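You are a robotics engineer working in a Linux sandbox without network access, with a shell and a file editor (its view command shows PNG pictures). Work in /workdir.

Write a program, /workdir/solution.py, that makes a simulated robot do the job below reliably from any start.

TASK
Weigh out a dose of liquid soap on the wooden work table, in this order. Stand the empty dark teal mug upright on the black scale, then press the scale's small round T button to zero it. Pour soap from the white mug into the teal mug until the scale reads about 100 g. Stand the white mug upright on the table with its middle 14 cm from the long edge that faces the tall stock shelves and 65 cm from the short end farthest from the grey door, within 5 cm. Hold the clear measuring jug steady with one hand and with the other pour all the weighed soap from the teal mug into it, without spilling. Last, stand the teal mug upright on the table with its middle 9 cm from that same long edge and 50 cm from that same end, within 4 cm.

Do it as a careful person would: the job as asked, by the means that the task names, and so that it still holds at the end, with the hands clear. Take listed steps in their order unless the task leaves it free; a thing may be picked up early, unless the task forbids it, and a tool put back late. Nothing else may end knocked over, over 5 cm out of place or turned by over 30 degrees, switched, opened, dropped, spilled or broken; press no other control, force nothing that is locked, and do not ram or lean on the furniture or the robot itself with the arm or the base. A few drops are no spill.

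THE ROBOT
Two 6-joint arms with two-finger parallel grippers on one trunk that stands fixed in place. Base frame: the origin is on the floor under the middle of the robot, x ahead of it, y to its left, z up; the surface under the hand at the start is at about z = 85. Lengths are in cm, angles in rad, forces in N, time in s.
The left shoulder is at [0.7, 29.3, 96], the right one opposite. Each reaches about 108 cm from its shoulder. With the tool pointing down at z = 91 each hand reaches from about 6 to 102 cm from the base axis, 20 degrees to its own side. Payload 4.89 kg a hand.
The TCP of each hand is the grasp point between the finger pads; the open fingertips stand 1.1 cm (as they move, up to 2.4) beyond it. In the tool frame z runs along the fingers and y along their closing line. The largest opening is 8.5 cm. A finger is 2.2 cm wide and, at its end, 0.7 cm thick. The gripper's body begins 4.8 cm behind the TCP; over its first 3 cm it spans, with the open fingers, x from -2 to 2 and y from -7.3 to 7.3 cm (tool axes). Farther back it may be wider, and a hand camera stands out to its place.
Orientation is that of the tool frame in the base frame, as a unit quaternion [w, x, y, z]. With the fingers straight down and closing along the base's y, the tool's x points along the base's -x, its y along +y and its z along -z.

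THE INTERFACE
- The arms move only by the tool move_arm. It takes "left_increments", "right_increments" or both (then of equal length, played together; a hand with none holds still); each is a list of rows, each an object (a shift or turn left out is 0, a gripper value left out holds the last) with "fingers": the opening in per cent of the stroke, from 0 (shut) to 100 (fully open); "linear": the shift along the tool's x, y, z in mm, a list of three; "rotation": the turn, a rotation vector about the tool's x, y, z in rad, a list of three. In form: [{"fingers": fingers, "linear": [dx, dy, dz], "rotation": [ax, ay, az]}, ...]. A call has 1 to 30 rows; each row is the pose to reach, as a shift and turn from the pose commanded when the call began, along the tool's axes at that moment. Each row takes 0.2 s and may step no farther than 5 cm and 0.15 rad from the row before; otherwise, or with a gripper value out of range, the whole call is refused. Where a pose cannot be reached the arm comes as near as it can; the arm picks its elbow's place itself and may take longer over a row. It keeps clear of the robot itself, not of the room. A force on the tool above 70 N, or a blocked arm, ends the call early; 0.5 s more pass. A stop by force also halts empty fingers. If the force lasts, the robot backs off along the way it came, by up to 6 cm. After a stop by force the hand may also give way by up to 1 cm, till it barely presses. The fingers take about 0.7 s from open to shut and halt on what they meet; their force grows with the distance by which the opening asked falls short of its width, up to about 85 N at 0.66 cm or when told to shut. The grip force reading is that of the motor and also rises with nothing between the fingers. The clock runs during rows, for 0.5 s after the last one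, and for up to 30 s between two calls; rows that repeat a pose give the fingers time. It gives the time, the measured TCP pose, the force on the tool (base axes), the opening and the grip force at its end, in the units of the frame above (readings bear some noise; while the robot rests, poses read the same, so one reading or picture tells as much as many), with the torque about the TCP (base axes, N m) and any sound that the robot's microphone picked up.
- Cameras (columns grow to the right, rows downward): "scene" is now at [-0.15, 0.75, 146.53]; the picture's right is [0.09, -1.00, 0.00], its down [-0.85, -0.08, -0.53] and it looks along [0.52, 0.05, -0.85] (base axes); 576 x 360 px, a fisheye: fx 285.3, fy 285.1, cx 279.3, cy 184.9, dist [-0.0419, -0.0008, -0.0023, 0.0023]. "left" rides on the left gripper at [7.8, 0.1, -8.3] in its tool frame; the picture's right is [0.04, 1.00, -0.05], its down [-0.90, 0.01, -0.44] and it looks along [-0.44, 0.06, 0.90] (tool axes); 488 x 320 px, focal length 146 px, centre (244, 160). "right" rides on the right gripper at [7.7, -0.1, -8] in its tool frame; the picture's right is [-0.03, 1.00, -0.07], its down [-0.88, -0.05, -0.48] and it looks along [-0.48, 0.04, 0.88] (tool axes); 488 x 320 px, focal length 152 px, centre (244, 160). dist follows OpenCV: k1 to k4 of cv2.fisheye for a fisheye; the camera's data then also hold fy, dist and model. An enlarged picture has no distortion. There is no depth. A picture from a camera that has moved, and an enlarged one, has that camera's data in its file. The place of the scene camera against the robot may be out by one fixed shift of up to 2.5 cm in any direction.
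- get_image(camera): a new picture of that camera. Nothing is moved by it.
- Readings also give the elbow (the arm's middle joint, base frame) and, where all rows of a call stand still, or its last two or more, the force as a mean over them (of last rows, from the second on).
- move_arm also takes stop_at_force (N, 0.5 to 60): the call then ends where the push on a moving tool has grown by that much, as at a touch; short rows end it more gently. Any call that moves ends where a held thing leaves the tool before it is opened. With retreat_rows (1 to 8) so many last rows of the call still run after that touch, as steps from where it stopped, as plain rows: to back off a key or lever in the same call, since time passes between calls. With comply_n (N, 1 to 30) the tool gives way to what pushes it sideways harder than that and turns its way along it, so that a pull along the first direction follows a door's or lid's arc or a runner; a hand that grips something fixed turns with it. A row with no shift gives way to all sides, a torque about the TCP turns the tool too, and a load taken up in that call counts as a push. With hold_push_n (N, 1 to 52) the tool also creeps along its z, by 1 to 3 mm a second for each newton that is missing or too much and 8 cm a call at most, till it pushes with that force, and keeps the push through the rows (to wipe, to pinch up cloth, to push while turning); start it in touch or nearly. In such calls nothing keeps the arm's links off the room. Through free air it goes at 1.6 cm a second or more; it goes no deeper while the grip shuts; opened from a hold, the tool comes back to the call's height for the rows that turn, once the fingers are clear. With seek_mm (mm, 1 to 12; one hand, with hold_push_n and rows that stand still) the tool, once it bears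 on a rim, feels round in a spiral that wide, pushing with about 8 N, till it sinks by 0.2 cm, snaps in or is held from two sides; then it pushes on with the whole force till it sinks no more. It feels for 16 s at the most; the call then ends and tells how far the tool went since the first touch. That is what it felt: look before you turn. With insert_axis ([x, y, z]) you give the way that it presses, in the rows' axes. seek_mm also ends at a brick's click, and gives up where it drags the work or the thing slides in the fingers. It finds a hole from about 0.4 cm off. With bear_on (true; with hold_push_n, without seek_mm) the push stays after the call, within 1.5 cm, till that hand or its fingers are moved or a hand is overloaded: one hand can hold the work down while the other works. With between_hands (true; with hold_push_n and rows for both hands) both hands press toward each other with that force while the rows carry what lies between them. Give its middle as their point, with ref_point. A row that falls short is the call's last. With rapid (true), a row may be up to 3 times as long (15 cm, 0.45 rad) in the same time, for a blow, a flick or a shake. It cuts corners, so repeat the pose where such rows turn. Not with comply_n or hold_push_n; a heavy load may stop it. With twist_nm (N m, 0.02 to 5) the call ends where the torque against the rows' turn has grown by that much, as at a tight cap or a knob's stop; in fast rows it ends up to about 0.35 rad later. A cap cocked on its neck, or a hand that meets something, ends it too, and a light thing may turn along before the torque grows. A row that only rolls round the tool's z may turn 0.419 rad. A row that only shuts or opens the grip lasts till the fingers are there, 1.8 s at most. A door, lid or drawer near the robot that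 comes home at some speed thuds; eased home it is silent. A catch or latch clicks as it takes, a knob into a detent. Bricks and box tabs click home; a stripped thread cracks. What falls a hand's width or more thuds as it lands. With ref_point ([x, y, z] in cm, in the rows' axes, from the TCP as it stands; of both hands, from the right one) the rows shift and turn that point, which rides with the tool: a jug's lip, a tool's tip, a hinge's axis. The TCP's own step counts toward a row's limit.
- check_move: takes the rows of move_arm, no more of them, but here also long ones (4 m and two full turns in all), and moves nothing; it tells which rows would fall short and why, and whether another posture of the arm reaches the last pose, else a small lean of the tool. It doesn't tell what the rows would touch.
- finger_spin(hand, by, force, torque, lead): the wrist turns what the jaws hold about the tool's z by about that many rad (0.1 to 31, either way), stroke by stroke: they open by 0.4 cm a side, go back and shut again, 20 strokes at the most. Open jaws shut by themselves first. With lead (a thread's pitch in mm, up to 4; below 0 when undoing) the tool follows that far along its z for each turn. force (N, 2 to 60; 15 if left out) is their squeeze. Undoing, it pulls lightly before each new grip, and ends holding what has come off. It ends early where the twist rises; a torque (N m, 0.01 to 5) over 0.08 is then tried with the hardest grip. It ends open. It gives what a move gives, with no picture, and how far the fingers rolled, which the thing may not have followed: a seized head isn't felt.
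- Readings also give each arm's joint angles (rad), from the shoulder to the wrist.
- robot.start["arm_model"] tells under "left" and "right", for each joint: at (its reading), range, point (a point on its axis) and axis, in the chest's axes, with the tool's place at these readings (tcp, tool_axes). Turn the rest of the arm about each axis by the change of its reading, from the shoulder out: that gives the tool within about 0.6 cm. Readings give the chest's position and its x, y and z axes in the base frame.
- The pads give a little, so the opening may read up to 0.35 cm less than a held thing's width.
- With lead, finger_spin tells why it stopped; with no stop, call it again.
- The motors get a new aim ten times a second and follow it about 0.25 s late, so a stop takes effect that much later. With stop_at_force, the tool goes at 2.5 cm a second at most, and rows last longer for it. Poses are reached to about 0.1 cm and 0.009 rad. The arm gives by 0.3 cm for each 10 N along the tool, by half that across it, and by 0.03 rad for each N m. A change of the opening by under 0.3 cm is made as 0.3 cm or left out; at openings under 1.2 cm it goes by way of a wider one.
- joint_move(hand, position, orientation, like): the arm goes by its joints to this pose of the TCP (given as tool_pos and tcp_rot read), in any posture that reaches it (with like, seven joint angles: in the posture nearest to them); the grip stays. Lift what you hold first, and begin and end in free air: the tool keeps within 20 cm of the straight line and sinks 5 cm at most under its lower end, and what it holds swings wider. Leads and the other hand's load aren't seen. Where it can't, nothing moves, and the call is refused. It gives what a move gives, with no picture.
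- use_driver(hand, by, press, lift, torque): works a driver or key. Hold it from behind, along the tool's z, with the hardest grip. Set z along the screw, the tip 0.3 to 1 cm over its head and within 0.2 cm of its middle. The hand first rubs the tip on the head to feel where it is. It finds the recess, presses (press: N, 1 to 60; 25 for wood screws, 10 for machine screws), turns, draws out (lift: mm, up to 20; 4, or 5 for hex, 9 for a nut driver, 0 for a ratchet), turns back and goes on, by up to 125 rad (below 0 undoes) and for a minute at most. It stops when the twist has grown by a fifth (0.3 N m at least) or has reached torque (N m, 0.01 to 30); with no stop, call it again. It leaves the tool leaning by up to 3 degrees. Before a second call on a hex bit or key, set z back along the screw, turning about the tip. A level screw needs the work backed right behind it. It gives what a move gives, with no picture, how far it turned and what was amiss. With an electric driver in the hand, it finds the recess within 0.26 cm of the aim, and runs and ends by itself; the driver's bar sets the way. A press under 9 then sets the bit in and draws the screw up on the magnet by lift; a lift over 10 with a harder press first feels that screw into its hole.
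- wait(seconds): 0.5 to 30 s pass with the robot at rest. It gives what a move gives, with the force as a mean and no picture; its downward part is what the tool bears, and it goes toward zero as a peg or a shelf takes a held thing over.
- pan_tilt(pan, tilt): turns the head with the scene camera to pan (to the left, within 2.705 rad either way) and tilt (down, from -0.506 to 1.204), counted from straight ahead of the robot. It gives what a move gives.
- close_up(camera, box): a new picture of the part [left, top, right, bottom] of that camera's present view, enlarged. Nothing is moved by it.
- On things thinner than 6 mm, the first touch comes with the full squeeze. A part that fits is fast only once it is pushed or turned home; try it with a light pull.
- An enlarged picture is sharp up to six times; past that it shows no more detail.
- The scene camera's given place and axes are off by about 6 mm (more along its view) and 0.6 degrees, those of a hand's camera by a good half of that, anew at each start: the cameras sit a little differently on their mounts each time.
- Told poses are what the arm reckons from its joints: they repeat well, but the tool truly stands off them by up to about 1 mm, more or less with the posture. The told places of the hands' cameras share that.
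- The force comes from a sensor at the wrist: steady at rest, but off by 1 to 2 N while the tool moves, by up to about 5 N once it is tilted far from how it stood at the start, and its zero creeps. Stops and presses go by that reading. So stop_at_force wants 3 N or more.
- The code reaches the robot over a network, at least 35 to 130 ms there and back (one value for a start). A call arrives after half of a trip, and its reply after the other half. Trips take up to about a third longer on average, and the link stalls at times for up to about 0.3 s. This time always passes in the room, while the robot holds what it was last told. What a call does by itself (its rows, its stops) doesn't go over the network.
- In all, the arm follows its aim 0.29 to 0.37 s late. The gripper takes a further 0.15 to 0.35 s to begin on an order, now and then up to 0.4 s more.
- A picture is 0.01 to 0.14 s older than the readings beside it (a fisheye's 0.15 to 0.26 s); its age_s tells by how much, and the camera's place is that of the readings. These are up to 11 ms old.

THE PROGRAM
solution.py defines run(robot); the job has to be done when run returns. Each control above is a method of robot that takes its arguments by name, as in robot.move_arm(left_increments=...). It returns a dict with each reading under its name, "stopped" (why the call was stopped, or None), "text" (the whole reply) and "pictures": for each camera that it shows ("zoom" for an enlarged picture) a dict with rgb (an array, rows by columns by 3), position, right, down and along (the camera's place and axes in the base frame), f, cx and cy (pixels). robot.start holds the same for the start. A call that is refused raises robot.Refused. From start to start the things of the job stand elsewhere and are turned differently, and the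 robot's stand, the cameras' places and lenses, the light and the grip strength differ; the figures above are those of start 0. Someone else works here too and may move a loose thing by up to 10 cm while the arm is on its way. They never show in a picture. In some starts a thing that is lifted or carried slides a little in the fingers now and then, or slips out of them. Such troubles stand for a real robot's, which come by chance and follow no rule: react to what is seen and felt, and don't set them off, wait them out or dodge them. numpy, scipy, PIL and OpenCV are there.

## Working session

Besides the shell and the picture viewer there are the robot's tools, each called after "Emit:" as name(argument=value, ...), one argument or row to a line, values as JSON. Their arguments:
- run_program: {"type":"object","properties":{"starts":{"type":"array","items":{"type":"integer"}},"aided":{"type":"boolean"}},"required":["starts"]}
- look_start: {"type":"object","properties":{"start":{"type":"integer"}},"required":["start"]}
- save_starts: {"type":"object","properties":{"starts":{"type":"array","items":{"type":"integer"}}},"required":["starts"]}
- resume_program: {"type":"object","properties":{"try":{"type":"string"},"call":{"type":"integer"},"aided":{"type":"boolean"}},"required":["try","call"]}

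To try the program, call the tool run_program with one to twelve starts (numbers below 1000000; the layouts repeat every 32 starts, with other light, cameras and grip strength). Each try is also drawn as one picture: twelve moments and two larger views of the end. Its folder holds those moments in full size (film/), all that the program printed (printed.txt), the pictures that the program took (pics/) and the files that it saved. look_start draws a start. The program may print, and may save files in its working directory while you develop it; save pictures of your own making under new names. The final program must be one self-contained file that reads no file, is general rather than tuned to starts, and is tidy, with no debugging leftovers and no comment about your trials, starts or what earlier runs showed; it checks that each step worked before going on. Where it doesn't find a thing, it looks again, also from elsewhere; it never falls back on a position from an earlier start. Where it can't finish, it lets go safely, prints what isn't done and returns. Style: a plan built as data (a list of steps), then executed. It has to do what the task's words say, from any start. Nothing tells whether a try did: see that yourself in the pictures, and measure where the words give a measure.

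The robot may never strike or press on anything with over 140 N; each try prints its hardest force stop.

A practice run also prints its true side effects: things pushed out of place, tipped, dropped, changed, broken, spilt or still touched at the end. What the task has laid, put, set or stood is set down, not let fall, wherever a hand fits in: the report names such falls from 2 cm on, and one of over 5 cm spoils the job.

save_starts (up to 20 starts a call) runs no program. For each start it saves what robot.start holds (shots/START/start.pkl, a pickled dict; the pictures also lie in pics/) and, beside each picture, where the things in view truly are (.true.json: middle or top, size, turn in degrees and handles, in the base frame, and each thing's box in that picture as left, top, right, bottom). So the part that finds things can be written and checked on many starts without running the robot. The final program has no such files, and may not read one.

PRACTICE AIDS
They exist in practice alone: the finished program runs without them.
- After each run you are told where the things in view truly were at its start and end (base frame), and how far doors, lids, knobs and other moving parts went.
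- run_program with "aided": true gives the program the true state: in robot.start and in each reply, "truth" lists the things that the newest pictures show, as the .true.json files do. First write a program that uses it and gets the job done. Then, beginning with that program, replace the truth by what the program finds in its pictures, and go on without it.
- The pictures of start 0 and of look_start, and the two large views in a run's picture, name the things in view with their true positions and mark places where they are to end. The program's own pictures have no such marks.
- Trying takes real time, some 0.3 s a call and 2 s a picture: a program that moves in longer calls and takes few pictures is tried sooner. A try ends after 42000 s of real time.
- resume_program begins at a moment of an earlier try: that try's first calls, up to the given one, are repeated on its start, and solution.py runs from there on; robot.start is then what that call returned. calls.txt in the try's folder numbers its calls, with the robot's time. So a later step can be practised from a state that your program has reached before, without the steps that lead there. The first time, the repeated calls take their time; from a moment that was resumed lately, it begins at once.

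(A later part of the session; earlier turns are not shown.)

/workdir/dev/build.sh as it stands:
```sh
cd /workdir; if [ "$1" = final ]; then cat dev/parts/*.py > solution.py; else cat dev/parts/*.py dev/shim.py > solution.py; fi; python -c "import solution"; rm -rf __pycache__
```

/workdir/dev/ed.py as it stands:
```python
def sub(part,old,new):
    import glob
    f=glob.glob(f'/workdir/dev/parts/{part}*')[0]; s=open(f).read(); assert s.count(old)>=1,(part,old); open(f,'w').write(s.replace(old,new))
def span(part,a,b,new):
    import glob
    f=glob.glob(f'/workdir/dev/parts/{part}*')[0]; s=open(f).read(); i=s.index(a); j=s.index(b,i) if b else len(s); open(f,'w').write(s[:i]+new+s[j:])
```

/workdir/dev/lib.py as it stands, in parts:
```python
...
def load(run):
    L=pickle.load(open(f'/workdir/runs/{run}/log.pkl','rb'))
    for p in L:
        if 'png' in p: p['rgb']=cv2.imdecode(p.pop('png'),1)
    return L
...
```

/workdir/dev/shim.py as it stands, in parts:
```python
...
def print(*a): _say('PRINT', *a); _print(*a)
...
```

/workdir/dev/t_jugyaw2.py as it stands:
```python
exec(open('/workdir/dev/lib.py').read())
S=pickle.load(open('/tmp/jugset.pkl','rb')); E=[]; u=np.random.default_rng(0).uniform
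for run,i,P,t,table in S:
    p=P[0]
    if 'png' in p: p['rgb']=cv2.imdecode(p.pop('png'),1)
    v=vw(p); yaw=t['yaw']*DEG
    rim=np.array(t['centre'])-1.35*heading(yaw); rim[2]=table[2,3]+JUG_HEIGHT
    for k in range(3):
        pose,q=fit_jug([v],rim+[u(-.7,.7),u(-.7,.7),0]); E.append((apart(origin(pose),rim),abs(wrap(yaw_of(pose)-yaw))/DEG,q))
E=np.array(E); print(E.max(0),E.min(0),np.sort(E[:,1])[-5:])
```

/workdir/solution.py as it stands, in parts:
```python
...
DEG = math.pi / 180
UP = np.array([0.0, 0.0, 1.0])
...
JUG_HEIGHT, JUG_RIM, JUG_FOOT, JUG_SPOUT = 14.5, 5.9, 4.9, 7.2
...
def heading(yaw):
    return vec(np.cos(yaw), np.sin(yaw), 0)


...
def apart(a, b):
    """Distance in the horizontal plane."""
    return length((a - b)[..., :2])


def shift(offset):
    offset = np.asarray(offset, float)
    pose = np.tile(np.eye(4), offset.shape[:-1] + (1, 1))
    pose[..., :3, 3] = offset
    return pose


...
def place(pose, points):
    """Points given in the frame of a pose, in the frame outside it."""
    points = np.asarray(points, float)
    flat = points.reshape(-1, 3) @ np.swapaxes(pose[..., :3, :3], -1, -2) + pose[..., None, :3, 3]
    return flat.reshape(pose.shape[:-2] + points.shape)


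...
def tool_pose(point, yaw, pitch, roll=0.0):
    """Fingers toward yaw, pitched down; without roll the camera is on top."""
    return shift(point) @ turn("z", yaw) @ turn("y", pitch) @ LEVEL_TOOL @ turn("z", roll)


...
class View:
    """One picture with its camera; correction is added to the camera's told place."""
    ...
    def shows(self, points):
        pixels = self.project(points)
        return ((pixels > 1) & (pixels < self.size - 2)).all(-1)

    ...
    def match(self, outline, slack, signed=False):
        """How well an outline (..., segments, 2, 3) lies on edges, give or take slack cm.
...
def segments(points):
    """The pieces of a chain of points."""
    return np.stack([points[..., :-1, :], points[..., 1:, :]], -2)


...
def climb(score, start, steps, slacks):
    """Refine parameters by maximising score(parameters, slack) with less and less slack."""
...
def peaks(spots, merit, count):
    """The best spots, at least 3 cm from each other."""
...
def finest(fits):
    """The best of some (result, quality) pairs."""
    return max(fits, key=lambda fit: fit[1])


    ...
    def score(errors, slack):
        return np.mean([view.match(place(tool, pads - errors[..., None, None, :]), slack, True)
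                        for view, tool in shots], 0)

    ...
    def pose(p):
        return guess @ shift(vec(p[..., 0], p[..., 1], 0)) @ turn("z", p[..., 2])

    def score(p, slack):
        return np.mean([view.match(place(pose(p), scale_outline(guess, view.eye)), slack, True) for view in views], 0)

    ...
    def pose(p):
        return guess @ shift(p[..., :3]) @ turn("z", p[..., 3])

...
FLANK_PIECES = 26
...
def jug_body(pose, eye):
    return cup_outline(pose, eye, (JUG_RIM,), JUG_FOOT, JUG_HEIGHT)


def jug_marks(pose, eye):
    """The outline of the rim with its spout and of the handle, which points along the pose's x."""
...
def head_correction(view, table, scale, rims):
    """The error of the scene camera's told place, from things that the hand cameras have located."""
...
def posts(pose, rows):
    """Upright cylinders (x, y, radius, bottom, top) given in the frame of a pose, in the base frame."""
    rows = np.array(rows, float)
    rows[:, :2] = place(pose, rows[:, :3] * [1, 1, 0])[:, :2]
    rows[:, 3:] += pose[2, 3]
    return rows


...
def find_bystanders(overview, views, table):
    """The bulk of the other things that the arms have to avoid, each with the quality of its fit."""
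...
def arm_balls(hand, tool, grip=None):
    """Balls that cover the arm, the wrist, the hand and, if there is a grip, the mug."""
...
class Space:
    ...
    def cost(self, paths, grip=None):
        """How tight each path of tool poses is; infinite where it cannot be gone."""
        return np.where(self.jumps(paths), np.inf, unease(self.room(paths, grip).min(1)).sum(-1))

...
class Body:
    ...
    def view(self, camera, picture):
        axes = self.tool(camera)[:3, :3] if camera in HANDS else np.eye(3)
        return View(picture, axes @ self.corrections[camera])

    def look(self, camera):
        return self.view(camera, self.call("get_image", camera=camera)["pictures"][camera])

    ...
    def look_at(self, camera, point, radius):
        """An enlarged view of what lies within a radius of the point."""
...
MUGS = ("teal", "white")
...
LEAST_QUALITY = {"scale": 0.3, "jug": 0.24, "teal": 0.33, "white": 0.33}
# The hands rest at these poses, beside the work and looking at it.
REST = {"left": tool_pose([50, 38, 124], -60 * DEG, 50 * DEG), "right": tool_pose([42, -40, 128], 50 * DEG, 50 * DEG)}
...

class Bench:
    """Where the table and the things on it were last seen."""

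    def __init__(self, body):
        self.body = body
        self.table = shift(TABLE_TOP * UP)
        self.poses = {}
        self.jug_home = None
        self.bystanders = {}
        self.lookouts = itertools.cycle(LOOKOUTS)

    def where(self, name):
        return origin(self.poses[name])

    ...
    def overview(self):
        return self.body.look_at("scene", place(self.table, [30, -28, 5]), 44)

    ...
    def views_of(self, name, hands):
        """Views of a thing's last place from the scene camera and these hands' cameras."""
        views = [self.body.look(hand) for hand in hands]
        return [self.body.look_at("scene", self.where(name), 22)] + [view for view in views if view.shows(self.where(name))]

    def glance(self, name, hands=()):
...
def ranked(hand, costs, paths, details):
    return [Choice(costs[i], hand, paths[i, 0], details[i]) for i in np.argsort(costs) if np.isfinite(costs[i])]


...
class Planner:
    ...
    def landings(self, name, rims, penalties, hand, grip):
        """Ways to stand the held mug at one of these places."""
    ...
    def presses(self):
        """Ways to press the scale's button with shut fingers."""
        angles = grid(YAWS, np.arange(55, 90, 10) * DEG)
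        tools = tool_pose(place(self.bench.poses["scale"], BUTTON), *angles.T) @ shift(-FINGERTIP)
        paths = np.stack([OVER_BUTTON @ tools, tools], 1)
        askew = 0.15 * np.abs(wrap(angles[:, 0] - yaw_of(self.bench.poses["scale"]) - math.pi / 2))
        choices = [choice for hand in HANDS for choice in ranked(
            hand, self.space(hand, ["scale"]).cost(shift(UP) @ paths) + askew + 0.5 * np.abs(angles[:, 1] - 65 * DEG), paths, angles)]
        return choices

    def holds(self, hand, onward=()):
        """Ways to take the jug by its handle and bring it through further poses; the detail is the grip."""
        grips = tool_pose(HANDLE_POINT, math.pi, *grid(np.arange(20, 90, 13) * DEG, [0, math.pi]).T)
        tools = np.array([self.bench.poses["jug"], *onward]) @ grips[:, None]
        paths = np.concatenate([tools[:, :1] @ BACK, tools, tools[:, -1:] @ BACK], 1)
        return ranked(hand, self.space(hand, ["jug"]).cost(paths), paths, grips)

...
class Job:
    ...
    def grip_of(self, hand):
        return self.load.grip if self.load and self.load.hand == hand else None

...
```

```bash
cd /workdir && cat dev/parts/10_geometry.py; sed -n '1,/def match/p' dev/parts/20_view.py; sed -n '/^def segments/,/^def climb/p' dev/parts/20_view.py; cut -c1-150 dev/parts/34_font.py; cat dev/parts/35_read.py
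```

```text
# ---------------------------------------------------------------- geometry

def vec(*parts):
    return np.stack(np.broadcast_arrays(*parts), -1).astype(float)


def heading(yaw):
    return vec(np.cos(yaw), np.sin(yaw), 0)


def wrap(angle):
    return (angle + math.pi) % (2 * math.pi) - math.pi


def length(vectors):
    return np.linalg.norm(vectors, axis=-1)


def apart(a, b):
    """Distance in the horizontal plane."""
    return length((a - b)[..., :2])


def shift(offset):
    offset = np.asarray(offset, float)
    pose = np.tile(np.eye(4), offset.shape[:-1] + (1, 1))
    pose[..., :3, 3] = offset
    return pose


def turn(axis, angle):
    i, j = {"x": (1, 2), "y": (2, 0), "z": (0, 1)}[axis]
    pose = np.tile(np.eye(4), np.shape(angle) + (1, 1))
    pose[..., i, i] = pose[..., j, j] = np.cos(angle)
    pose[..., j, i] = np.sin(angle)
    pose[..., i, j] = -np.sin(angle)
    return pose


def place(pose, points):
    """Points given in the frame of a pose, in the frame outside it."""
    points = np.asarray(points, float)
    flat = points.reshape(-1, 3) @ np.swapaxes(pose[..., :3, :3], -1, -2) + pose[..., None, :3, 3]
    return flat.reshape(pose.shape[:-2] + points.shape)


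def place_each(poses, outlines):
    """Like place, with an outline of its own for each pose."""
    return outlines @ np.swapaxes(poses[..., None, :3, :3], -1, -2) + poses[..., None, None, :3, 3]


def origin(pose):
    return pose[..., :3, 3]


def yaw_of(pose):
    return np.arctan2(pose[..., 1, 0], pose[..., 0, 0])


def rotvec(pose):
    return Rotation.from_matrix(pose[..., :3, :3]).as_rotvec()


LEVEL_TOOL = np.array([[0.0, 0, 1, 0], [0, -1, 0, 0], [1, 0, 0, 0], [0, 0, 0, 1]])


def tool_pose(point, yaw, pitch, roll=0.0):
    """Fingers toward yaw, pitched down; without roll the camera is on top."""
    return shift(point) @ turn("z", yaw) @ turn("y", pitch) @ LEVEL_TOOL @ turn("z", roll)


def blend(a, b, share):
    """The pose that lies a share of the way from a to b."""
    share = np.asarray(share, float)[..., None]
    pose = shift(a[..., :3, 3] + share * (b[..., :3, 3] - a[..., :3, 3]))
    pose[..., :3, :3] = a[..., :3, :3] @ Rotation.from_rotvec(share * rotvec(np.linalg.inv(a) @ b)).as_matrix()
    return pose


def paced(path, step, swing):
    """Rows along a path, at most step cm and swing rad apart, easing in and out."""
    moves = np.linalg.inv(path[:-1]) @ path[1:]
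    effort = np.hypot(length(moves[:, :3, 3]) / step, length(rotvec(moves)) / swing) + 1e-9
    marks = np.concatenate([[0], np.cumsum(effort)])
    for count in itertools.count(1):
        rows = np.arange(1, count + 1)
        speeds = np.minimum(1, np.minimum(rows, rows[::-1]) / 3)
        if speeds.sum() >= marks[-1]:
            break
    where = np.interp(np.cumsum(speeds) / speeds.sum() * marks[-1], marks, np.arange(len(path)))
    index = np.minimum(where.astype(int), len(path) - 2)
    return blend(path[index], path[index + 1], where - index)


def grid(*ranges):
    """All combinations of the values, one combination a row."""
    return np.stack(np.meshgrid(*ranges, indexing="ij"), -1).reshape(-1, len(ranges)).astype(float)


def around(middle, reach, step):
    return middle + np.arange(-reach, reach + step / 2, step)


# ---------------------------------------------------------------- pictures

def sample(image, pixels):
    """Bilinear values of an image at an array of (column, row); zero outside it."""
    flat = np.clip(pixels, -9, 9999).reshape(-1, 2).astype(np.float32)
    sheet = np.pad(flat, ((0, -len(flat) % 1024), (0, 0))).reshape(-1, 1024, 2)
    values = cv2.remap(image, sheet, None, cv2.INTER_LINEAR).reshape((-1,) + image.shape[2:])
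    return values[:len(flat)].reshape(pixels.shape[:-1] + image.shape[2:])


def blur(image, sigma):
    return cv2.GaussianBlur(image, (0, 0), float(sigma))


SPHERE = np.array([corner / length(corner) for corner in grid(*[[-1, 0, 1]] * 3) if corner.any()])


class View:
    """One picture with its camera; correction is added to the camera's told place."""

    def __init__(self, picture, correction=0.0):
        self.picture = picture
        self.eye = np.asarray(picture["position"], float) + correction
        self.axes = np.array([picture["right"], picture["down"], picture["along"]], float)
        self.image = np.asarray(picture["rgb"], np.float32)
        self.size = np.array(self.image.shape[1::-1])
        self.tones = np.log(blur(self.image, 0.9) + 20)
        self.mask = np.ones(self.image.shape[:2], np.float32)
        self.fields = {}

    def without(self, balls):
        """This view, blind to the edges of the things that these balls (x, y, z, radius) cover."""
        for *centre, radius in balls[(balls[:, :3] - self.eye) @ self.axes[2] > 3 * balls[:, 3]]:
            hull = cv2.convexHull(self.project(centre + (radius + 0.5) * SPHERE).astype(np.int32))
            cv2.fillConvexPoly(self.mask, hull, 0)
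        return self

    def project(self, points):
        lens = self.picture
        local = (points - self.eye) @ self.axes.T
        if lens.get("model") == "fisheye":
            radius = length(local[..., :2]) + 1e-9
            angle = np.arctan2(radius, local[..., 2])
            factor = angle * np.polyval(list(lens["dist"])[::-1] + [1], angle ** 2) / radius
        else:
            factor = 1 / np.maximum(local[..., 2], 1e-3)
        focal = [lens["f"], lens.get("fy", lens["f"])]
        return local[..., :2] * factor[..., None] * focal + [lens["cx"] - 0.5, lens["cy"] - 0.5]

    def shows(self, points):
        pixels = self.project(points)
        return ((pixels > 1) & (pixels < self.size - 2)).all(-1)

    def pixels_per_cm(self, point):
        return length(self.project(point + self.axes[0]) - self.project(point))

    def tone(self, points):
        """Log of red, green and blue at the points."""
        return sample(self.tones, self.project(points))

    def hue(self, points):
        """Log ratios red/green and green/blue at the points."""
        return -np.diff(self.tone(points), axis=-1)

    def field(self, sigma, signed):
        """Edge directions, each as long as the edge is distinct, smeared over sigma pixels.

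        A signed field points to the brighter side; the other holds doubled angles.
        """
        key = (round(2 * math.log2(np.clip(sigma, 0.7, 16))), signed)
        if key not in self.fields:
            down, right = np.gradient(self.tones, axis=(0, 1))
            if signed:
                field = np.dstack([right[..., 0], down[..., 0]])
                field /= length(field)[..., None] + 0.05
            else:
                field = np.dstack([(right ** 2 - down ** 2).sum(-1), (2 * right * down).sum(-1)])
                strength = np.sqrt((right ** 2 + down ** 2).sum(-1))[..., None]
                field /= (strength + 0.035) ** 2
            self.fields[key] = blur(field * self.mask[..., None], 2 ** (key[0] / 2))
        return self.fields[key]

    def match(self, outline, slack, signed=False):
def segments(points):
    """The pieces of a chain of points."""
    return np.stack([points[..., :-1, :], points[..., 1:, :]], -2)


def chain(corners, pieces):
    corners = np.asarray(corners, float)
    return np.concatenate([segments(np.linspace(a, b, pieces + 1)) for a, b in zip(corners, corners[1:])])


def ring(radius, height, pieces=32, start=0.0, span=2 * math.pi):
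    return segments(np.reshape(radius, (-1, 1)) * heading(start + np.linspace(0, span, pieces + 1)) + height * UP)


def climb(score, start, steps, slacks):
# The display's type, 0.12 cm a mark: ten digits, each ten marks wide, and the "g".
TYPE = """
...............................................................................................................
..+###++.....++++.....++#+++....++++#+.......+##+..++##++#+....+++++...++++++++...+####+....+###++.............
.+######+...+###+....+######+..+##++##+.....+###+..+###++++...######+..+++++###..+##++##+..+######+............
.+#+..##+..+++##+....+#+..+##..+#+..+##.....####+..+#+.......+##..+++.......+##..##+..+##..##+..+#+............
.##+..+##.....+#+.....+...+##...+...+##....+#+##+..+#+.......##+............##+..##+..+##.+##+..+##...+##+++#+.
+##+..+##.....+#+.........+##.......+#+...+#+.##+..##+++++..+##+.+.........+#+...+#+..+#+.+##+..+##+.+##++###+.
+##+..+##+....+#+........+##+....++##+....##..##+..#######+.+######++.....+##.....+####+...##+..+##+.##+..+##+.
+##+..+##+....+#+.......+##+.....+###+...+#+..##+..+++.++##++###++##+.....##+....+##++##+..+##++###++##+...##+.
+##+..+##+....+#+......+##+........++#+.+##..+##+........##++##+..+##+...+##.....##+..+##+..+##++##++##....##+.
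.##+..+##.....+#+.....+##+...........##++########+.......##++##+..+##+...+#+....+##+...##+......+##.+##+...##+.
.+#+..+##.....+#+....+##.......##...+##+++++++###+.+#+..+##+.##+..+##....##+....+##+..+##+.++...+##.+##+..+##+.
.+##++##+..+++###++.+###+++++..+#+++###.......##+..###++###..+##++##+...+##+.....###++###..+##++##+..+##++###+.
..+####+...+#######++########+..++###++.......+#+...+####+....+####+....+##.......+#####+...+####+...+####+##+.
....++............+...+..+..+......+..................++........++..................+++.......++.......+...##+.
.....................................................................................................++...+##+.
.....................................................................................................+##++##+..
......................................................................................................++###+...
"""


def lettering(grams):
    """The ink of the display (20 by 50) when it shows this weight."""
    glyphs = np.array([[".+#".index(mark) for mark in row] for row in TYPE.split()], np.float32)
    minus = np.zeros((len(glyphs), 6), np.float32)
    minus[8:10, 1:5] = 2
    signs = [minus if sign == "-" else glyphs[:, 10 * int(sign):10 * int(sign) + 10] for sign in str(grams)]
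    text = np.hstack(signs + [0 * minus[:, 1:], glyphs[:, 100:]])
    size = min(1, 42.5 / text.shape[1])
    centring = [[size, 0, 24.5 - size * (text.shape[1] - 1) / 2], [0, size, 9.5 - size * 8.5]]
    return cv2.warpAffine(text, np.array(centring), (50, 20))


def standardised(images):
    flat = np.reshape(images, (len(images), -1))
    flat = flat - flat.mean(-1, keepdims=True)
    return flat / (length(flat)[:, None] + 1e-9)


WEIGHTS = np.arange(-99, 400)
LETTERINGS = standardised([lettering(grams)[1:-1, 1:-1] for grams in WEIGHTS])


def read_display(view, scale):
    """The weight that the display shows, and how alike the lettering is (1 at best)."""
    def score(p, slack):
        return view.match(place(scale @ shift(vec(p[..., 0], p[..., 1], 0)), DISPLAY_OUTLINE), slack, True)

    trials = grid(around(0, 1.5, 0.25), around(0, 1.5, 0.25))
    offset, _ = climb(score, trials[score(trials, 0.2).argmax()], [1, 1], (0.1,))
    x, y = np.meshgrid(np.linspace(-3.1, 3.1, 156), np.linspace(1.3, -1.3, 66))
    grey = sample(view.image, view.project(place(scale, DISPLAY + vec(x + offset[0], y + offset[1], 0)))).mean(-1)
    paper = cv2.morphologyEx(grey, cv2.MORPH_CLOSE, np.ones((19, 19)))
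    ink = cv2.blur(1 - (grey + 5) / (paper + 5), (3, 3))
    crops = [ink[4 + down::3, 4 + right::3][:18, :48] for down in range(7) for right in range(7)]
    likeness = (standardised(crops) @ LETTERINGS.T).max(0)
    return int(WEIGHTS[likeness.argmax()]), likeness.max()
```

```bash
cd /workdir && sed -n '38,/^def jug_body/p' dev/parts/30_find.py; sed -n '/^def head_correction/,$p' dev/parts/30_find.py
```

```text
# Blur makes the bright table top look a little wider than it is.
TABLE_SIDE = chain([(90, 0.5, -0.2), (1, 0.5, -0.2)], 60)


def find_table(views):
    """The table's frame and the quality of the fit, from views that look down on its near end."""
    side, end = TABLE_SIDE, chain([(0, -1, -0.2), (0, -55, -0.2)], 40)

    def wooden(edge, inward, poses):
        points = edge.mean(1)
        contrast = [np.clip(view.tone(place(poses, points + inward)) - view.tone(place(poses, points - inward)),
                            -0.6, 0.6)[..., 0].mean(-1) for view in views]
        return np.mean(contrast, 0) + mean_match(views, place(poses, edge), 1.0, True)

    trials = grid([30], around(15, 30, 1), [TABLE_TOP], around(0, 15, 1) * DEG)
    _, y, z, yaw = trials[wooden(side, [0, -2, 0], table_pose(*trials.T)).argmax()]
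    trials = np.array([(30 + run, y + run * math.tan(yaw), z, yaw) for run in around(3, 17, 0.5)])
    first = trials[wooden(end, [2, 0, 0], table_pose(*trials.T)).argmax()]
    both = np.concatenate([side, end])
    best, quality = climb(lambda p, slack: mean_match(views, place(table_pose(*p), both), slack, True),
                          first, [1, 1, 1, 0.02], (1.2, 0.6, 0.3))
    return table_pose(*best), quality


def rectangle(size, pieces, trim=0.0):
    """An anticlockwise outline about the origin, without the last trim cm of each side."""
    corners = np.array([(-1, -1, 0), (1, -1, 0), (1, 1, 0), (-1, 1, 0), (-1, -1, 0)]) * vec(*size, 0) / 2
    return np.concatenate([chain([a + np.sign(b - a) * trim, b - np.sign(b - a) * trim], pieces)
                           for a, b in zip(corners, corners[1:])])


DISPLAY_OUTLINE = rectangle(DISPLAY_SIZE, 7, 0.2) + DISPLAY


def scale_outline(scale, eye):
    """The display and those edges of the scale's top that hide their own shadow, in the scale's frame."""
    edges = rectangle(SCALE_SIZE, 14, 2.0)[:, ::-1]
    outward = np.cross(UP, edges[:, 1] - edges[:, 0])
    sight = place(np.linalg.inv(scale), eye) - edges[:, 0]
    facing = (outward * sight).sum(-1) / (length(outward) * length(sight))
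    return np.concatenate([edges[facing < 0.1], DISPLAY_OUTLINE])


def fit_scale(views, guess, reach):
    """The scale's frame near a guess, and the quality of the fit."""
    def pose(p):
        return guess @ shift(vec(p[..., 0], p[..., 1], 0)) @ turn("z", p[..., 2])

    def score(p, slack):
        return np.mean([view.match(place(pose(p), scale_outline(guess, view.eye)), slack, True) for view in views], 0)

    trials = grid(around(0, reach, 1), around(0, reach, 1), around(0, min(4 * reach, 40), 4) * DEG)
    fits = [climb(score, first, [1, 1, 0.1], (0.6, 0.3, 0.12)) for first in peaks(trials, score(trials, 0.7), 2)]
    best, quality = finest(fits + [climb(score, [0, 0, 0], [1, 1, 0.1], (0.3, 0.12))])
    return pose(best), quality


def table_spots(table, step, height, far=85):
    """Points at a height over the near part of the table."""
    return place(table, grid(np.arange(2, far, step), -np.arange(2, TABLE_WIDTH - 12, step), [height]))


def refine_scale(view, guess):
    """The frame of the scale close to a hand camera, its height included, and the quality of the fit."""
    def pose(p):
        return guess @ shift(p[..., :3]) @ turn("z", p[..., 3])

    def score(p, slack):
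        return view.match(place(pose(p), scale_outline(guess, view.eye)), slack, True) - 0.02 * p[..., 2] ** 2

    best, quality = climb(score, [0, 0, 0, 0], [1, 1, 1, 0.1], (0.5, 0.25, 0.1))
    return pose(best), quality


def find_scale(views, table):
    spots = table_spots(table, 1.5, SCALE_HEIGHT)
    patch = grid(around(0, 7, 2), around(0, 8, 2), [0])
    darkness = sum(view.tone(spots[:, None] + patch).max(-1).mean(-1) + 9 * ~view.shows(spots[:, None] + patch).all(-1)
                   for view in views)
    guess = table @ turn("z", math.pi)
    guess[:3, 3] = spots[darkness.argmin()]
    return fit_scale(views, guess, 7)


FLANK_PIECES = 26


def cup_outline(pose, eye, rims, foot, height):
    """Rim, flanks and the visible foot of a tapered cup whose rim lies at pose, seen from eye."""
    local = place(np.linalg.inv(pose), eye)
    distance, slope = length(local[..., :2]), (rims[0] - foot) / height
    half = np.arccos(np.clip((rims[0] + slope * local[..., 2]) / (distance + 1e-9), -1, 0.999))[..., None]
    toward = np.arctan2(local[..., 1], local[..., 0])[..., None]
    depths = np.linspace(0.5, height - 0.3, 11)
    parts = [segments(heading(toward + side * half) * (rims[0] - slope * depths)[:, None] - depths[:, None] * UP)
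             for side in (-1, 1)]
    parts.append(segments(foot * heading(toward + half * np.linspace(-1, 1, 7)) - height * UP))
    rings = np.concatenate([ring(radius, 0, 48 // len(rims)) for radius in rims])
    parts.append(np.broadcast_to(rings, pose.shape[:-2] + rings.shape))
    return place_each(pose, np.concatenate(parts, -3))


def mug_outline(pose, eye):
    return cup_outline(pose, eye, (MUG_RIM, MUG_BORE), MUG_FOOT, MUG_HEIGHT)


def mug_match(views, pose, slack):
    """How well a mug at each pose fits the views; seen from straight above only its rim counts."""
    merits = []
    for view in views:
        flanks, rim = np.split(mug_outline(pose, view.eye), [FLANK_PIECES], -3)
        sight = view.eye - origin(pose)
        share = np.clip((length(sight[..., :2]) - MUG_RIM) / length(sight) - 0.1, 0, 0.35)
        merits.append(share * view.match(flanks, slack) + (1 - share) * view.match(rim, slack))
    return np.mean(merits, 0)


def wood_hue(view, table):
    spots = table_spots(table, 2, 0)
    spots = spots[view.shows(spots)]
    hues = view.hue(spots)
    warm = (hues.min(-1) > 0.05) & (view.tone(spots)[:, 0] > 4.5)
    return np.median(hues[warm], 0) if warm.any() else np.array([0.25, 0.25])


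def mug_colour(view, name, rims, wood):
    """The share of a mug, upright at these places, that has the named mug's colour."""
    body = np.concatenate([ring(2.4, -depth, 8)[:, 0] for depth in (0, 2, 4, 6)])
    points = rims[..., None, :] + body
    red_green, green_blue = np.moveaxis(view.hue(points) - wood, -1, 0)
    if name == "teal":
        alike = (red_green < -0.4) & (green_blue > -0.45)
    else:
        alike = (red_green > -0.4) & (red_green < 0.08) & (green_blue > -0.45) & (green_blue < 0.05)
        alike &= view.tone(points)[..., 1] > 4.2
    return (alike & view.shows(points)).mean(-1)


def find_mug(views, name, table, spots):
    """The best of these places for an upright mug, refined, and the quality of the fit."""
    woods = [wood_hue(view, table) for view in views]

    def colour(rims):
        shares = [mug_colour(view, name, rims, wood) for view, wood in zip(views, woods)]
        return np.minimum(np.mean(shares, 0) / 0.5, 1) ** 2

    spots = spots[colour(spots) >= 0.3 * colour(spots).max()]
    found = []
    for first in peaks(spots, mug_match(views, shift(spots), 0.35) * colour(spots), 4):
        flat, quality = climb(lambda p, slack: mug_match(views, shift(first + vec(*p, 0)), slack),
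                              [0, 0], [1, 1], (0.3, 0.1))
        rim = first + vec(*flat, 0)
        found.append((rim, quality * colour(rim)))
    return finest(found)


MUG_LIP = np.concatenate([ring(MUG_RIM, 0, 40), ring(MUG_BORE, 0, 40)])


def inner_ring(depth, eye):
    """The outline of a level inside a mug; pieces that the wall hides from eye have no length."""
    depth = np.clip(depth, 1.5, MUG_DEPTH)[..., None, None, None]
    outline = ring(1, 0) * (MUG_BORE - (MUG_RIM - MUG_FOOT) * depth / MUG_HEIGHT) - depth * UP
    starts = outline[..., :1, :]
    at_rim = starts + (eye - starts) * depth / (depth + eye[2])
    return np.where(length(at_rim)[..., None] < MUG_BORE - 0.3, outline, starts)


def fit_held(view, mug, upright):
    """The pose of a mug in the jaws, near the pose mug, and the quality of the fit.

    The jaws close along the pose's y. Only in an upright mug the floor or the soap's edge shows the lean.
    """
    eye = place(np.linalg.inv(mug), view.eye)

    def pose(p):
        return mug @ shift(p[..., :3]) @ turn("y", p[..., 3] * upright)

    def score(p, slack):
        level = view.match(place_each(pose(p), inner_ring(p[..., 4], eye)), slack)
        return view.match(place(pose(p), MUG_LIP), slack) + 0.5 * upright * level - 0.3 * p[..., 3] ** 2

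    trials = grid(around(0, 2.1, 0.3), around(0, 0.6, 0.3), around(-0.6, 2.4, 0.3), [0], [0])
    first = trials[view.match(place(pose(trials), MUG_LIP), 0.15).argmax()]
    trials = first + grid([0], [0], [0], around(0, 30, 1.5) * DEG, np.arange(1.5, MUG_DEPTH, 0.3))
    best, _ = climb(score, trials[score(trials, 0.12).argmax()], [1, 1, 1, 0.15, 3], (0.12, 0.05))
    return pose(best), view.match(place(pose(best), MUG_LIP), 0.05)


def soap_level(view, mug):
    """How high the soap stands in an upright mug in the jaws."""
    depths = np.arange(1.5, MUG_DEPTH, 0.1)
    distinct = view.match(place(mug, inner_ring(depths, place(np.linalg.inv(mug), view.eye))), 0.05)
    return MUG_DEPTH - depths[np.argmax(distinct > 0.7 * distinct.max())]


HANDLE_EDGE = [(6.2, 0, -1.0), (8.3, 0, -0.9), (9.2, 0, -2.0), (9.3, 0, -4.0), (9.1, 0, -7.0), (8.8, 0, -10.0)]


def jug_body(pose, eye):
def head_correction(view, table, scale, rims):
    """The error of the scene camera's told place, from things that the hand cameras have located."""
    edges = np.concatenate([place(scale, scale_outline(scale, view.eye)), place(table, TABLE_SIDE[::2] * [1, 0.4, 1])])

    def score(errors, slack):
        moved = errors[..., None, None, :]
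        return (2 * view.match(edges - moved, slack, True)
                + sum(view.match(mug_outline(shift(rim), view.eye) - moved, slack) for rim in rims)
                - 0.002 * (errors ** 2).sum(-1))

    trials = grid(around(0, 5, 0.5), around(0, 5, 0.5), around(0, 3, 1.5))
    return climb(score, trials[score(trials, 0.5).argmax()], [1, 1, 2], (0.5, 0.25, 0.15))


def posts(pose, rows):
    """Upright cylinders (x, y, radius, bottom, top) given in the frame of a pose, in the base frame."""
    rows = np.array(rows, float)
    rows[:, :2] = place(pose, rows[:, :3] * [1, 1, 0])[:, :2]
    rows[:, 3:] += pose[2, 3]
    return rows


SOFTENER_BULK = [(0, -5.3, 3.2, 0, 24), (0, -5.3, 5.2, 22, 33), (0, 1, 2.2, 19, 23), (0, 4.2, 2.8, 19, 24), (0, 6, 2, 16, 22)]
PRESS_BULK = [(0, -2, 7, 0, 5), (0, -12.5, 5, 0, 28)]


def find_softener(view, table):
    """The bulk of the tall water softener, found by its white base plate and the rim of its funnel."""
    spots = place(table, grid(np.arange(10, 85, 1.5), -np.arange(25, TABLE_WIDTH - 4, 1.5), [1]))
    whiteness = view.tone(spots[:, None] + grid(around(0, 6, 2), around(0, 6, 2), [0])).min(-1).mean(-1)
    guess = shift(spots[whiteness.argmax()]) @ turn("z", yaw_of(table))

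    def pose(p):
        return guess @ shift(vec(p[..., 0], p[..., 1], 0)) @ turn("z", p[..., 2])

    def score(p, slack):
        return (view.match(place(pose(p), rectangle((14, 22), 8, 1)), slack)
                + 0.5 * view.match(place(pose(p), ring(4.8, 32.5, 16) + [0, -5.3, 0]), 0.8))

    trials = grid(around(0, 7, 1), around(0, 7, 1), np.arange(-180, 180, 5) * DEG)
    best, quality = finest([climb(score, first, [1, 1, 0.1], (0.6, 0.3)) for first in peaks(trials, score(trials, 0.7), 3)])
    return posts(pose(best), SOFTENER_BULK), quality


def find_press(view, table):
    """The bulk of the soap press with its raised lever, found by its dark red base."""
    spots = place(table, grid(np.arange(10, 95, 1.5), -np.arange(25, TABLE_WIDTH - 4, 1.5), [1.5]))
    patch = spots[:, None] + grid(around(0, 7, 2), around(0, 11, 2), [0]) @ table[:3, :3].T
    red_green, green_blue = np.moveaxis(view.hue(patch) - wood_hue(view, table), -1, 0)
    merit = ((red_green > 0.12) & (red_green < 0.45) & (green_blue < -0.04)).mean(-1)
    return posts(shift(spots[merit.argmax()]) @ turn("z", yaw_of(table)), PRESS_BULK), merit.max()


def find_vivid(views, table, red_green, green_blue, girth, levels, radius, height):
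    """The bulk of a small red or orange thing, found by ranges of its hue against the wood's."""
    spots = table_spots(table, 0.8, 0)
    body, air = (np.concatenate([ring(size, level, 8)[:, 0] for level in levels]) for size in (girth, girth + 3.5))
    points = spots[:, None] + np.array([body, air])[:, None]
    low, high = np.transpose([red_green, green_blue])
    shares = []
    for view in views:
        offset = view.hue(points) - wood_hue(view, table)
        shares.append((((offset > low) & (offset < high)).all(-1) & view.shows(points)).mean(-1))
    inside, outside = np.moveaxis(shares, 1, 0)
    merit = np.mean(np.sqrt(np.maximum(inside - outside, 0)), 0) ** 2
    return posts(shift(spots[merit.argmax()]), [(0, 0, radius, 0, height)]), merit.max()


def find_bystanders(overview, views, table):
    """The bulk of the other things that the arms have to avoid, each with the quality of its fit."""
    views = [overview] + views
    return {"softener": find_softener(overview, table),
            "press": find_press(overview, table),
            "jar": find_vivid(views, table, (0.42, 2.5), (-0.5, 0.07), 2.2, [4.6], 3.2, 5.8),
            "bottle": find_vivid(views, table, (0.18, 2.5), (0.07, 1.5), 0.9, [1.5, 2.5, 3.5, 4.5], 2.4, 9.5)}
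```

```bash
cd /workdir && grep -E "click|read 0" runs/019_start72/log.txt | head -3 | cut -c1-120; awk 'length>120{print FILENAME":"FNR": "$0}' dev/parts/*.py | sed 's#dev/parts/##'; cat dev/parts/*.py > /tmp/s.py; python - <<'E'
import ast,re
s=open('/tmp/s.py').read(); t=ast.parse(s); names=set()
for n in ast.walk(t):
    if isinstance(n,(ast.FunctionDef,ast.ClassDef)): names.add(n.name)
    if isinstance(n,ast.Name) and isinstance(n.ctx,ast.Store): names.add(n.id)
    if isinstance(n,ast.Attribute) and isinstance(n.ctx,ast.Store): names.add(n.attr)
    if isinstance(n,ast.alias): names.add((n.asname or n.name))
    if isinstance(n,ast.arg): names.add(n.arg)
print([n for n in names if len(re.findall(r'\b'+n+r'\b',s))<2])
E
```

```text
 62   93.2 p37  STOP stopped in row 10 (left hand): touch {'heard': 'click'} [[1.0, -1.0, 5.0]]
 66  102.5 p38    read 0 q 0.96 tilt 
 74  102.5 p46    read 0 q 0.96 tilt 
30_find.py:245:     rim = segments(heading(angles + math.pi) * (JUG_RIM + (JUG_SPOUT - JUG_RIM) * np.exp(-(angles / 0.3) ** 2))[:, None])
30_find.py:269:                         + 0.4 * view.match(jug_body(pose(p), view.eye)[..., :FLANK_PIECES, :, :], slack) for view in views], 0) / 1.4
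30_find.py:301: SOFTENER_BULK = [(0, -5.3, 3.2, 0, 24), (0, -5.3, 5.2, 22, 33), (0, 1, 2.2, 19, 23), (0, 4.2, 2.8, 19, 24), (0, 6, 2, 16, 22)]
30_find.py:319:     best, quality = finest([climb(score, first, [1, 1, 0.1], (0.6, 0.3)) for first in peaks(trials, score(trials, 0.7), 3)])
40_arm.py:90:         beside = cdist(balls[..., :2].reshape(-1, 2), self.posts[:, :2]).reshape(z.shape[:-1] + (-1,)) - self.posts[:, 2]
40_arm.py:147:     """Ways for a held mug, in terms of its place and yaw. It turns that way round which keeps the wrist off its stop."""
60_bench.py:12: LOOKOUTS = [{"left": tool_pose([80, 30, 122], -60 * DEG, 50 * DEG), "right": tool_pose([72, -36, 131], 50 * DEG, 50 * DEG)},
60_bench.py:13:             {"left": tool_pose([62, 16, 124], -55 * DEG, 60 * DEG), "right": tool_pose([55, -12, 128], 60 * DEG, 60 * DEG)}]
60_bench.py:84:         correction, _ = head_correction(self.overview(), table, self.poses["scale"], [self.where(name) for name in MUGS])
60_bench.py:100:         return [self.body.look_at("scene", self.where(name), 22)] + [view for view in views if view.shows(self.where(name))]
70_choose.py:93:             hand, self.space(hand, ["scale"]).cost(shift(UP) @ paths) + askew + 0.5 * np.abs(angles[:, 1] - 65 * DEG), paths, angles)]
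70_choose.py:126:             coming, there = (self.space(hand, other=tool).balls for tool in (hold.start, self.bench.poses["jug"] @ hold.detail))
80_job.py:65:         return np.concatenate([part for hand in HANDS for part in arm_balls(hand, self.body.tool(hand), self.grip_of(hand))])
80_job.py:70:         space = self.planner.space(hand, [self.load.name] if self.load else [], self.body.tool(other), self.grip_of(other))
80_job.py:124:         return [View(picture, tool[:3, :3] @ self.body.corrections[hand]) for hand in HANDS for picture, tool in shots[hand]]
80_job.py:223:         """Stand the held mug back where it was, or on the bare strip beside the scale, but not yet at its last place."""
80_job.py:228:         aside = self.planner.landings(load.name, rims, 0.05 * apart(rims, self.bench.where("scale")), load.hand, load.grip)
80_job.py:232:         """Begin the first of its uses with a mug. Where that needs another grip or hand, it goes by way of the table."""
['__enter__', '__exit__']
```

```bash
cd /workdir && python - <<'E'
exec(open('/workdir/dev/ed.py').read())
sub('30','''    rim = segments(heading(angles + math.pi) * (JUG_RIM + (JUG_SPOUT - JUG_RIM) * np.exp(-(angles / 0.3) ** 2))[:, None])
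''','''    radii = JUG_RIM + (JUG_SPOUT - JUG_RIM) * np.exp(-(angles / 0.3) ** 2)
    rim = segments(heading(angles + math.pi) * radii[:, None])
''')
sub('30','''    def score(p, slack):
        return np.mean([view.match(jug_marks(pose(p), view.eye), slack)
                        + 0.4 * view.match(jug_body(pose(p), view.eye)[..., :FLANK_PIECES, :, :], slack) for view in views], 0) / 1.4
''','''    def score(p, slack):
        marks = [view.match(jug_marks(pose(p), view.eye), slack) for view in views]
        flanks = [view.match(jug_body(pose(p), view.eye)[..., :FLANK_PIECES, :, :], slack) for view in views]
        return (np.mean(marks, 0) + 0.4 * np.mean(flanks, 0)) / 1.4
''')
sub('30','''SOFTENER_BULK = [(0, -5.3, 3.2, 0, 24), (0, -5.3, 5.2, 22, 33), (0, 1, 2.2, 19, 23), (0, 4.2, 2.8, 19, 24), (0, 6, 2, 16, 22)]''',
'''SOFTENER_BULK = [(0, -5.3, 3.2, 0, 24), (0, -5.3, 5.2, 22, 33),
                 (0, 1, 2.2, 19, 23), (0, 4.2, 2.8, 19, 24), (0, 6, 2, 16, 22)]''')
sub('30','''    best, quality = finest([climb(score, first, [1, 1, 0.1], (0.6, 0.3)) for first in peaks(trials, score(trials, 0.7), 3)])
''','''    firsts = peaks(trials, score(trials, 0.7), 3)
    best, quality = finest([climb(score, first, [1, 1, 0.1], (0.6, 0.3)) for first in firsts])
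''')
sub('40','''        beside = cdist(balls[..., :2].reshape(-1, 2), self.posts[:, :2]).reshape(z.shape[:-1] + (-1,)) - self.posts[:, 2]
''','''        to_axes = cdist(balls[..., :2].reshape(-1, 2), self.posts[:, :2]).reshape(z.shape[:-1] + (-1,))
        beside = to_axes - self.posts[:, 2]
''')
sub('40','''"""Ways for a held mug, in terms of its place and yaw. It turns that way round which keeps the wrist off its stop."""''','''"""Ways for a held mug, in terms of its place and yaw. It turns so that the wrist keeps off its stop."""''')
span('60','# The hands rest at','\n\nclass Bench','''# The hands rest beside the work, looking at it. For more views they go to the lookouts.
REST = {"left": tool_pose([50, 38, 124], -60 * DEG, 50 * DEG), "right": tool_pose([42, -40, 128], 50 * DEG, 50 * DEG)}
LOOKOUTS = [{"left": tool_pose([80, 30, 122], -60 * DEG, 50 * DEG),
             "right": tool_pose([72, -36, 131], 50 * DEG, 50 * DEG)},
            {"left": tool_pose([62, 16, 124], -55 * DEG, 60 * DEG),
             "right": tool_pose([55, -12, 128], 60 * DEG, 60 * DEG)}]
''')
sub('60','''        correction, _ = head_correction(self.overview(), table, self.poses["scale"], [self.where(name) for name in MUGS])
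''','''        rims = [self.where(name) for name in MUGS]
        correction, _ = head_correction(self.overview(), table, self.poses["scale"], rims)
''')
sub('60','''        views = [self.body.look(hand) for hand in hands]
        return [self.body.look_at("scene", self.where(name), 22)] + [view for view in views if view.shows(self.where(name))]
''','''        spot, views = self.where(name), [self.body.look(hand) for hand in hands]
        return [self.body.look_at("scene", spot, 22)] + [view for view in views if view.shows(spot)]
''')
span('70','''        choices = [choice for hand in HANDS for choice in ranked(''','''
    def holds''','''        penalties = askew + 0.5 * np.abs(angles[:, 1] - 65 * DEG)
        choices = []
        for hand in HANDS:
            choices += ranked(hand, self.space(hand, ["scale"]).cost(shift(UP) @ paths) + penalties, paths, angles)
        return choices
''')
sub('70','''            coming, there = (self.space(hand, other=tool).balls for tool in (hold.start, self.bench.poses["jug"] @ hold.detail))
''','''            coming = self.space(hand, other=hold.start).balls
            there = self.space(hand, other=self.bench.poses["jug"] @ hold.detail).balls
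''')
sub('80','''        return np.concatenate([part for hand in HANDS for part in arm_balls(hand, self.body.tool(hand), self.grip_of(hand))])
''','''        left, right = (arm_balls(hand, self.body.tool(hand), self.grip_of(hand)) for hand in HANDS)
        return np.concatenate(left + right)
''')
sub('80','''        space = self.planner.space(hand, [self.load.name] if self.load else [], self.body.tool(other), self.grip_of(other))
''','''        held = [self.load.name] if self.load else []
        space = self.planner.space(hand, held, self.body.tool(other), self.grip_of(other))
''')
sub('80','''        return [View(picture, tool[:3, :3] @ self.body.corrections[hand]) for hand in HANDS for picture, tool in shots[hand]]
''','''        return [View(picture, tool[:3, :3] @ self.body.corrections[hand])
                for hand in HANDS for picture, tool in shots[hand]]
''')
sub('80','''"""Stand the held mug back where it was, or on the bare strip beside the scale, but not yet at its last place."""''','''"""Stand the held mug back where it was, or beside the scale, but not yet at its last place."""''')
sub('80','''        aside = self.planner.landings(load.name, rims, 0.05 * apart(rims, self.bench.where("scale")), load.hand, load.grip)
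''','''        remoteness = 0.05 * apart(rims, self.bench.where("scale"))
        aside = self.planner.landings(load.name, rims, remoteness, load.hand, load.grip)
''')
sub('80','''"""Begin the first of its uses with a mug. Where that needs another grip or hand, it goes by way of the table."""''','''"""Begin the first of its uses with a mug. To change the grip or the hand, it is put down on the way."""''')
sub('30','''def find_bystanders(overview, views, table):''','''def find_bystanders(overview, views, table):''')
E
awk 'length>120{print FILENAME":"FNR}' dev/parts/*.py; python dev/t_plan.py 'range(0,2)'; bash dev/build.sh final; grep -c truth solution.py; wc -l solution.py; sed -i 's/^for run,i,P,t,table in S:/for run,i,P,t,table in S[-8:]:/' dev/t_jugyaw2.py; python dev/t_jugyaw2.py
```

```text
0 True puts 0 cpu 10 maxc 1.4 
1 True puts 0 cpu 12 maxc 0.7 
0
1684 solution.py
[0.42 3.24 0.45] [0.08 0.06 0.33] [2.43 2.47 2.97 3.01 3.24]
```

Emit:
run_program(
  starts=[98,99,100,101,102,111],
  aided=false,
)

```text
start 98: the simulator could not run this start; take another

start 99: the simulator could not run this start; take another

start 100: the simulator could not run this start; take another

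start 101: the simulator could not run this start; take another

start 102: the simulator could not run this start; take another

start 111: the simulator could not run this start; take another
```

```bash
cd /workdir; df -h /workdir /tmp | cat; du -sh runs /tmp 2>/dev/null; free -m; ls -d runs/02* 2>/dev/null; ls -la runs/020_start98 2>/dev/null | head; ps aux --sort=-%mem | head -5 | cut -c1-150
```

```text
Filesystem      Size  Used Avail Use% Mounted on
/dev/vda        252G  6.9G   75G   9% /
/dev/vda        252G  6.9G   75G   9% /
5.4G	runs
105M	/tmp
               total        used        free      shared  buff/cache   available
Mem:            3983         337        3678          13         183        3646
Swap:              0           0           0
USER       PID %CPU %MEM    VSZ   RSS TTY      STAT START   TIME COMMAND
root         1  0.3  0.3  65388 13356 ?        S<Ll 06:53   2:38 /process_api --firecracker-init --addr 0.0.0.0:2024 --max-ws-buffer-size 32768 --bloc
agent      451  0.0  0.1   6280  5304 ?        Ss   06:54   0:00 bash /dev/fd/3
agent     6396  0.0  0.1   7112  4220 ?        R    20:32   0:00 ps aux --sort=-%mem
```

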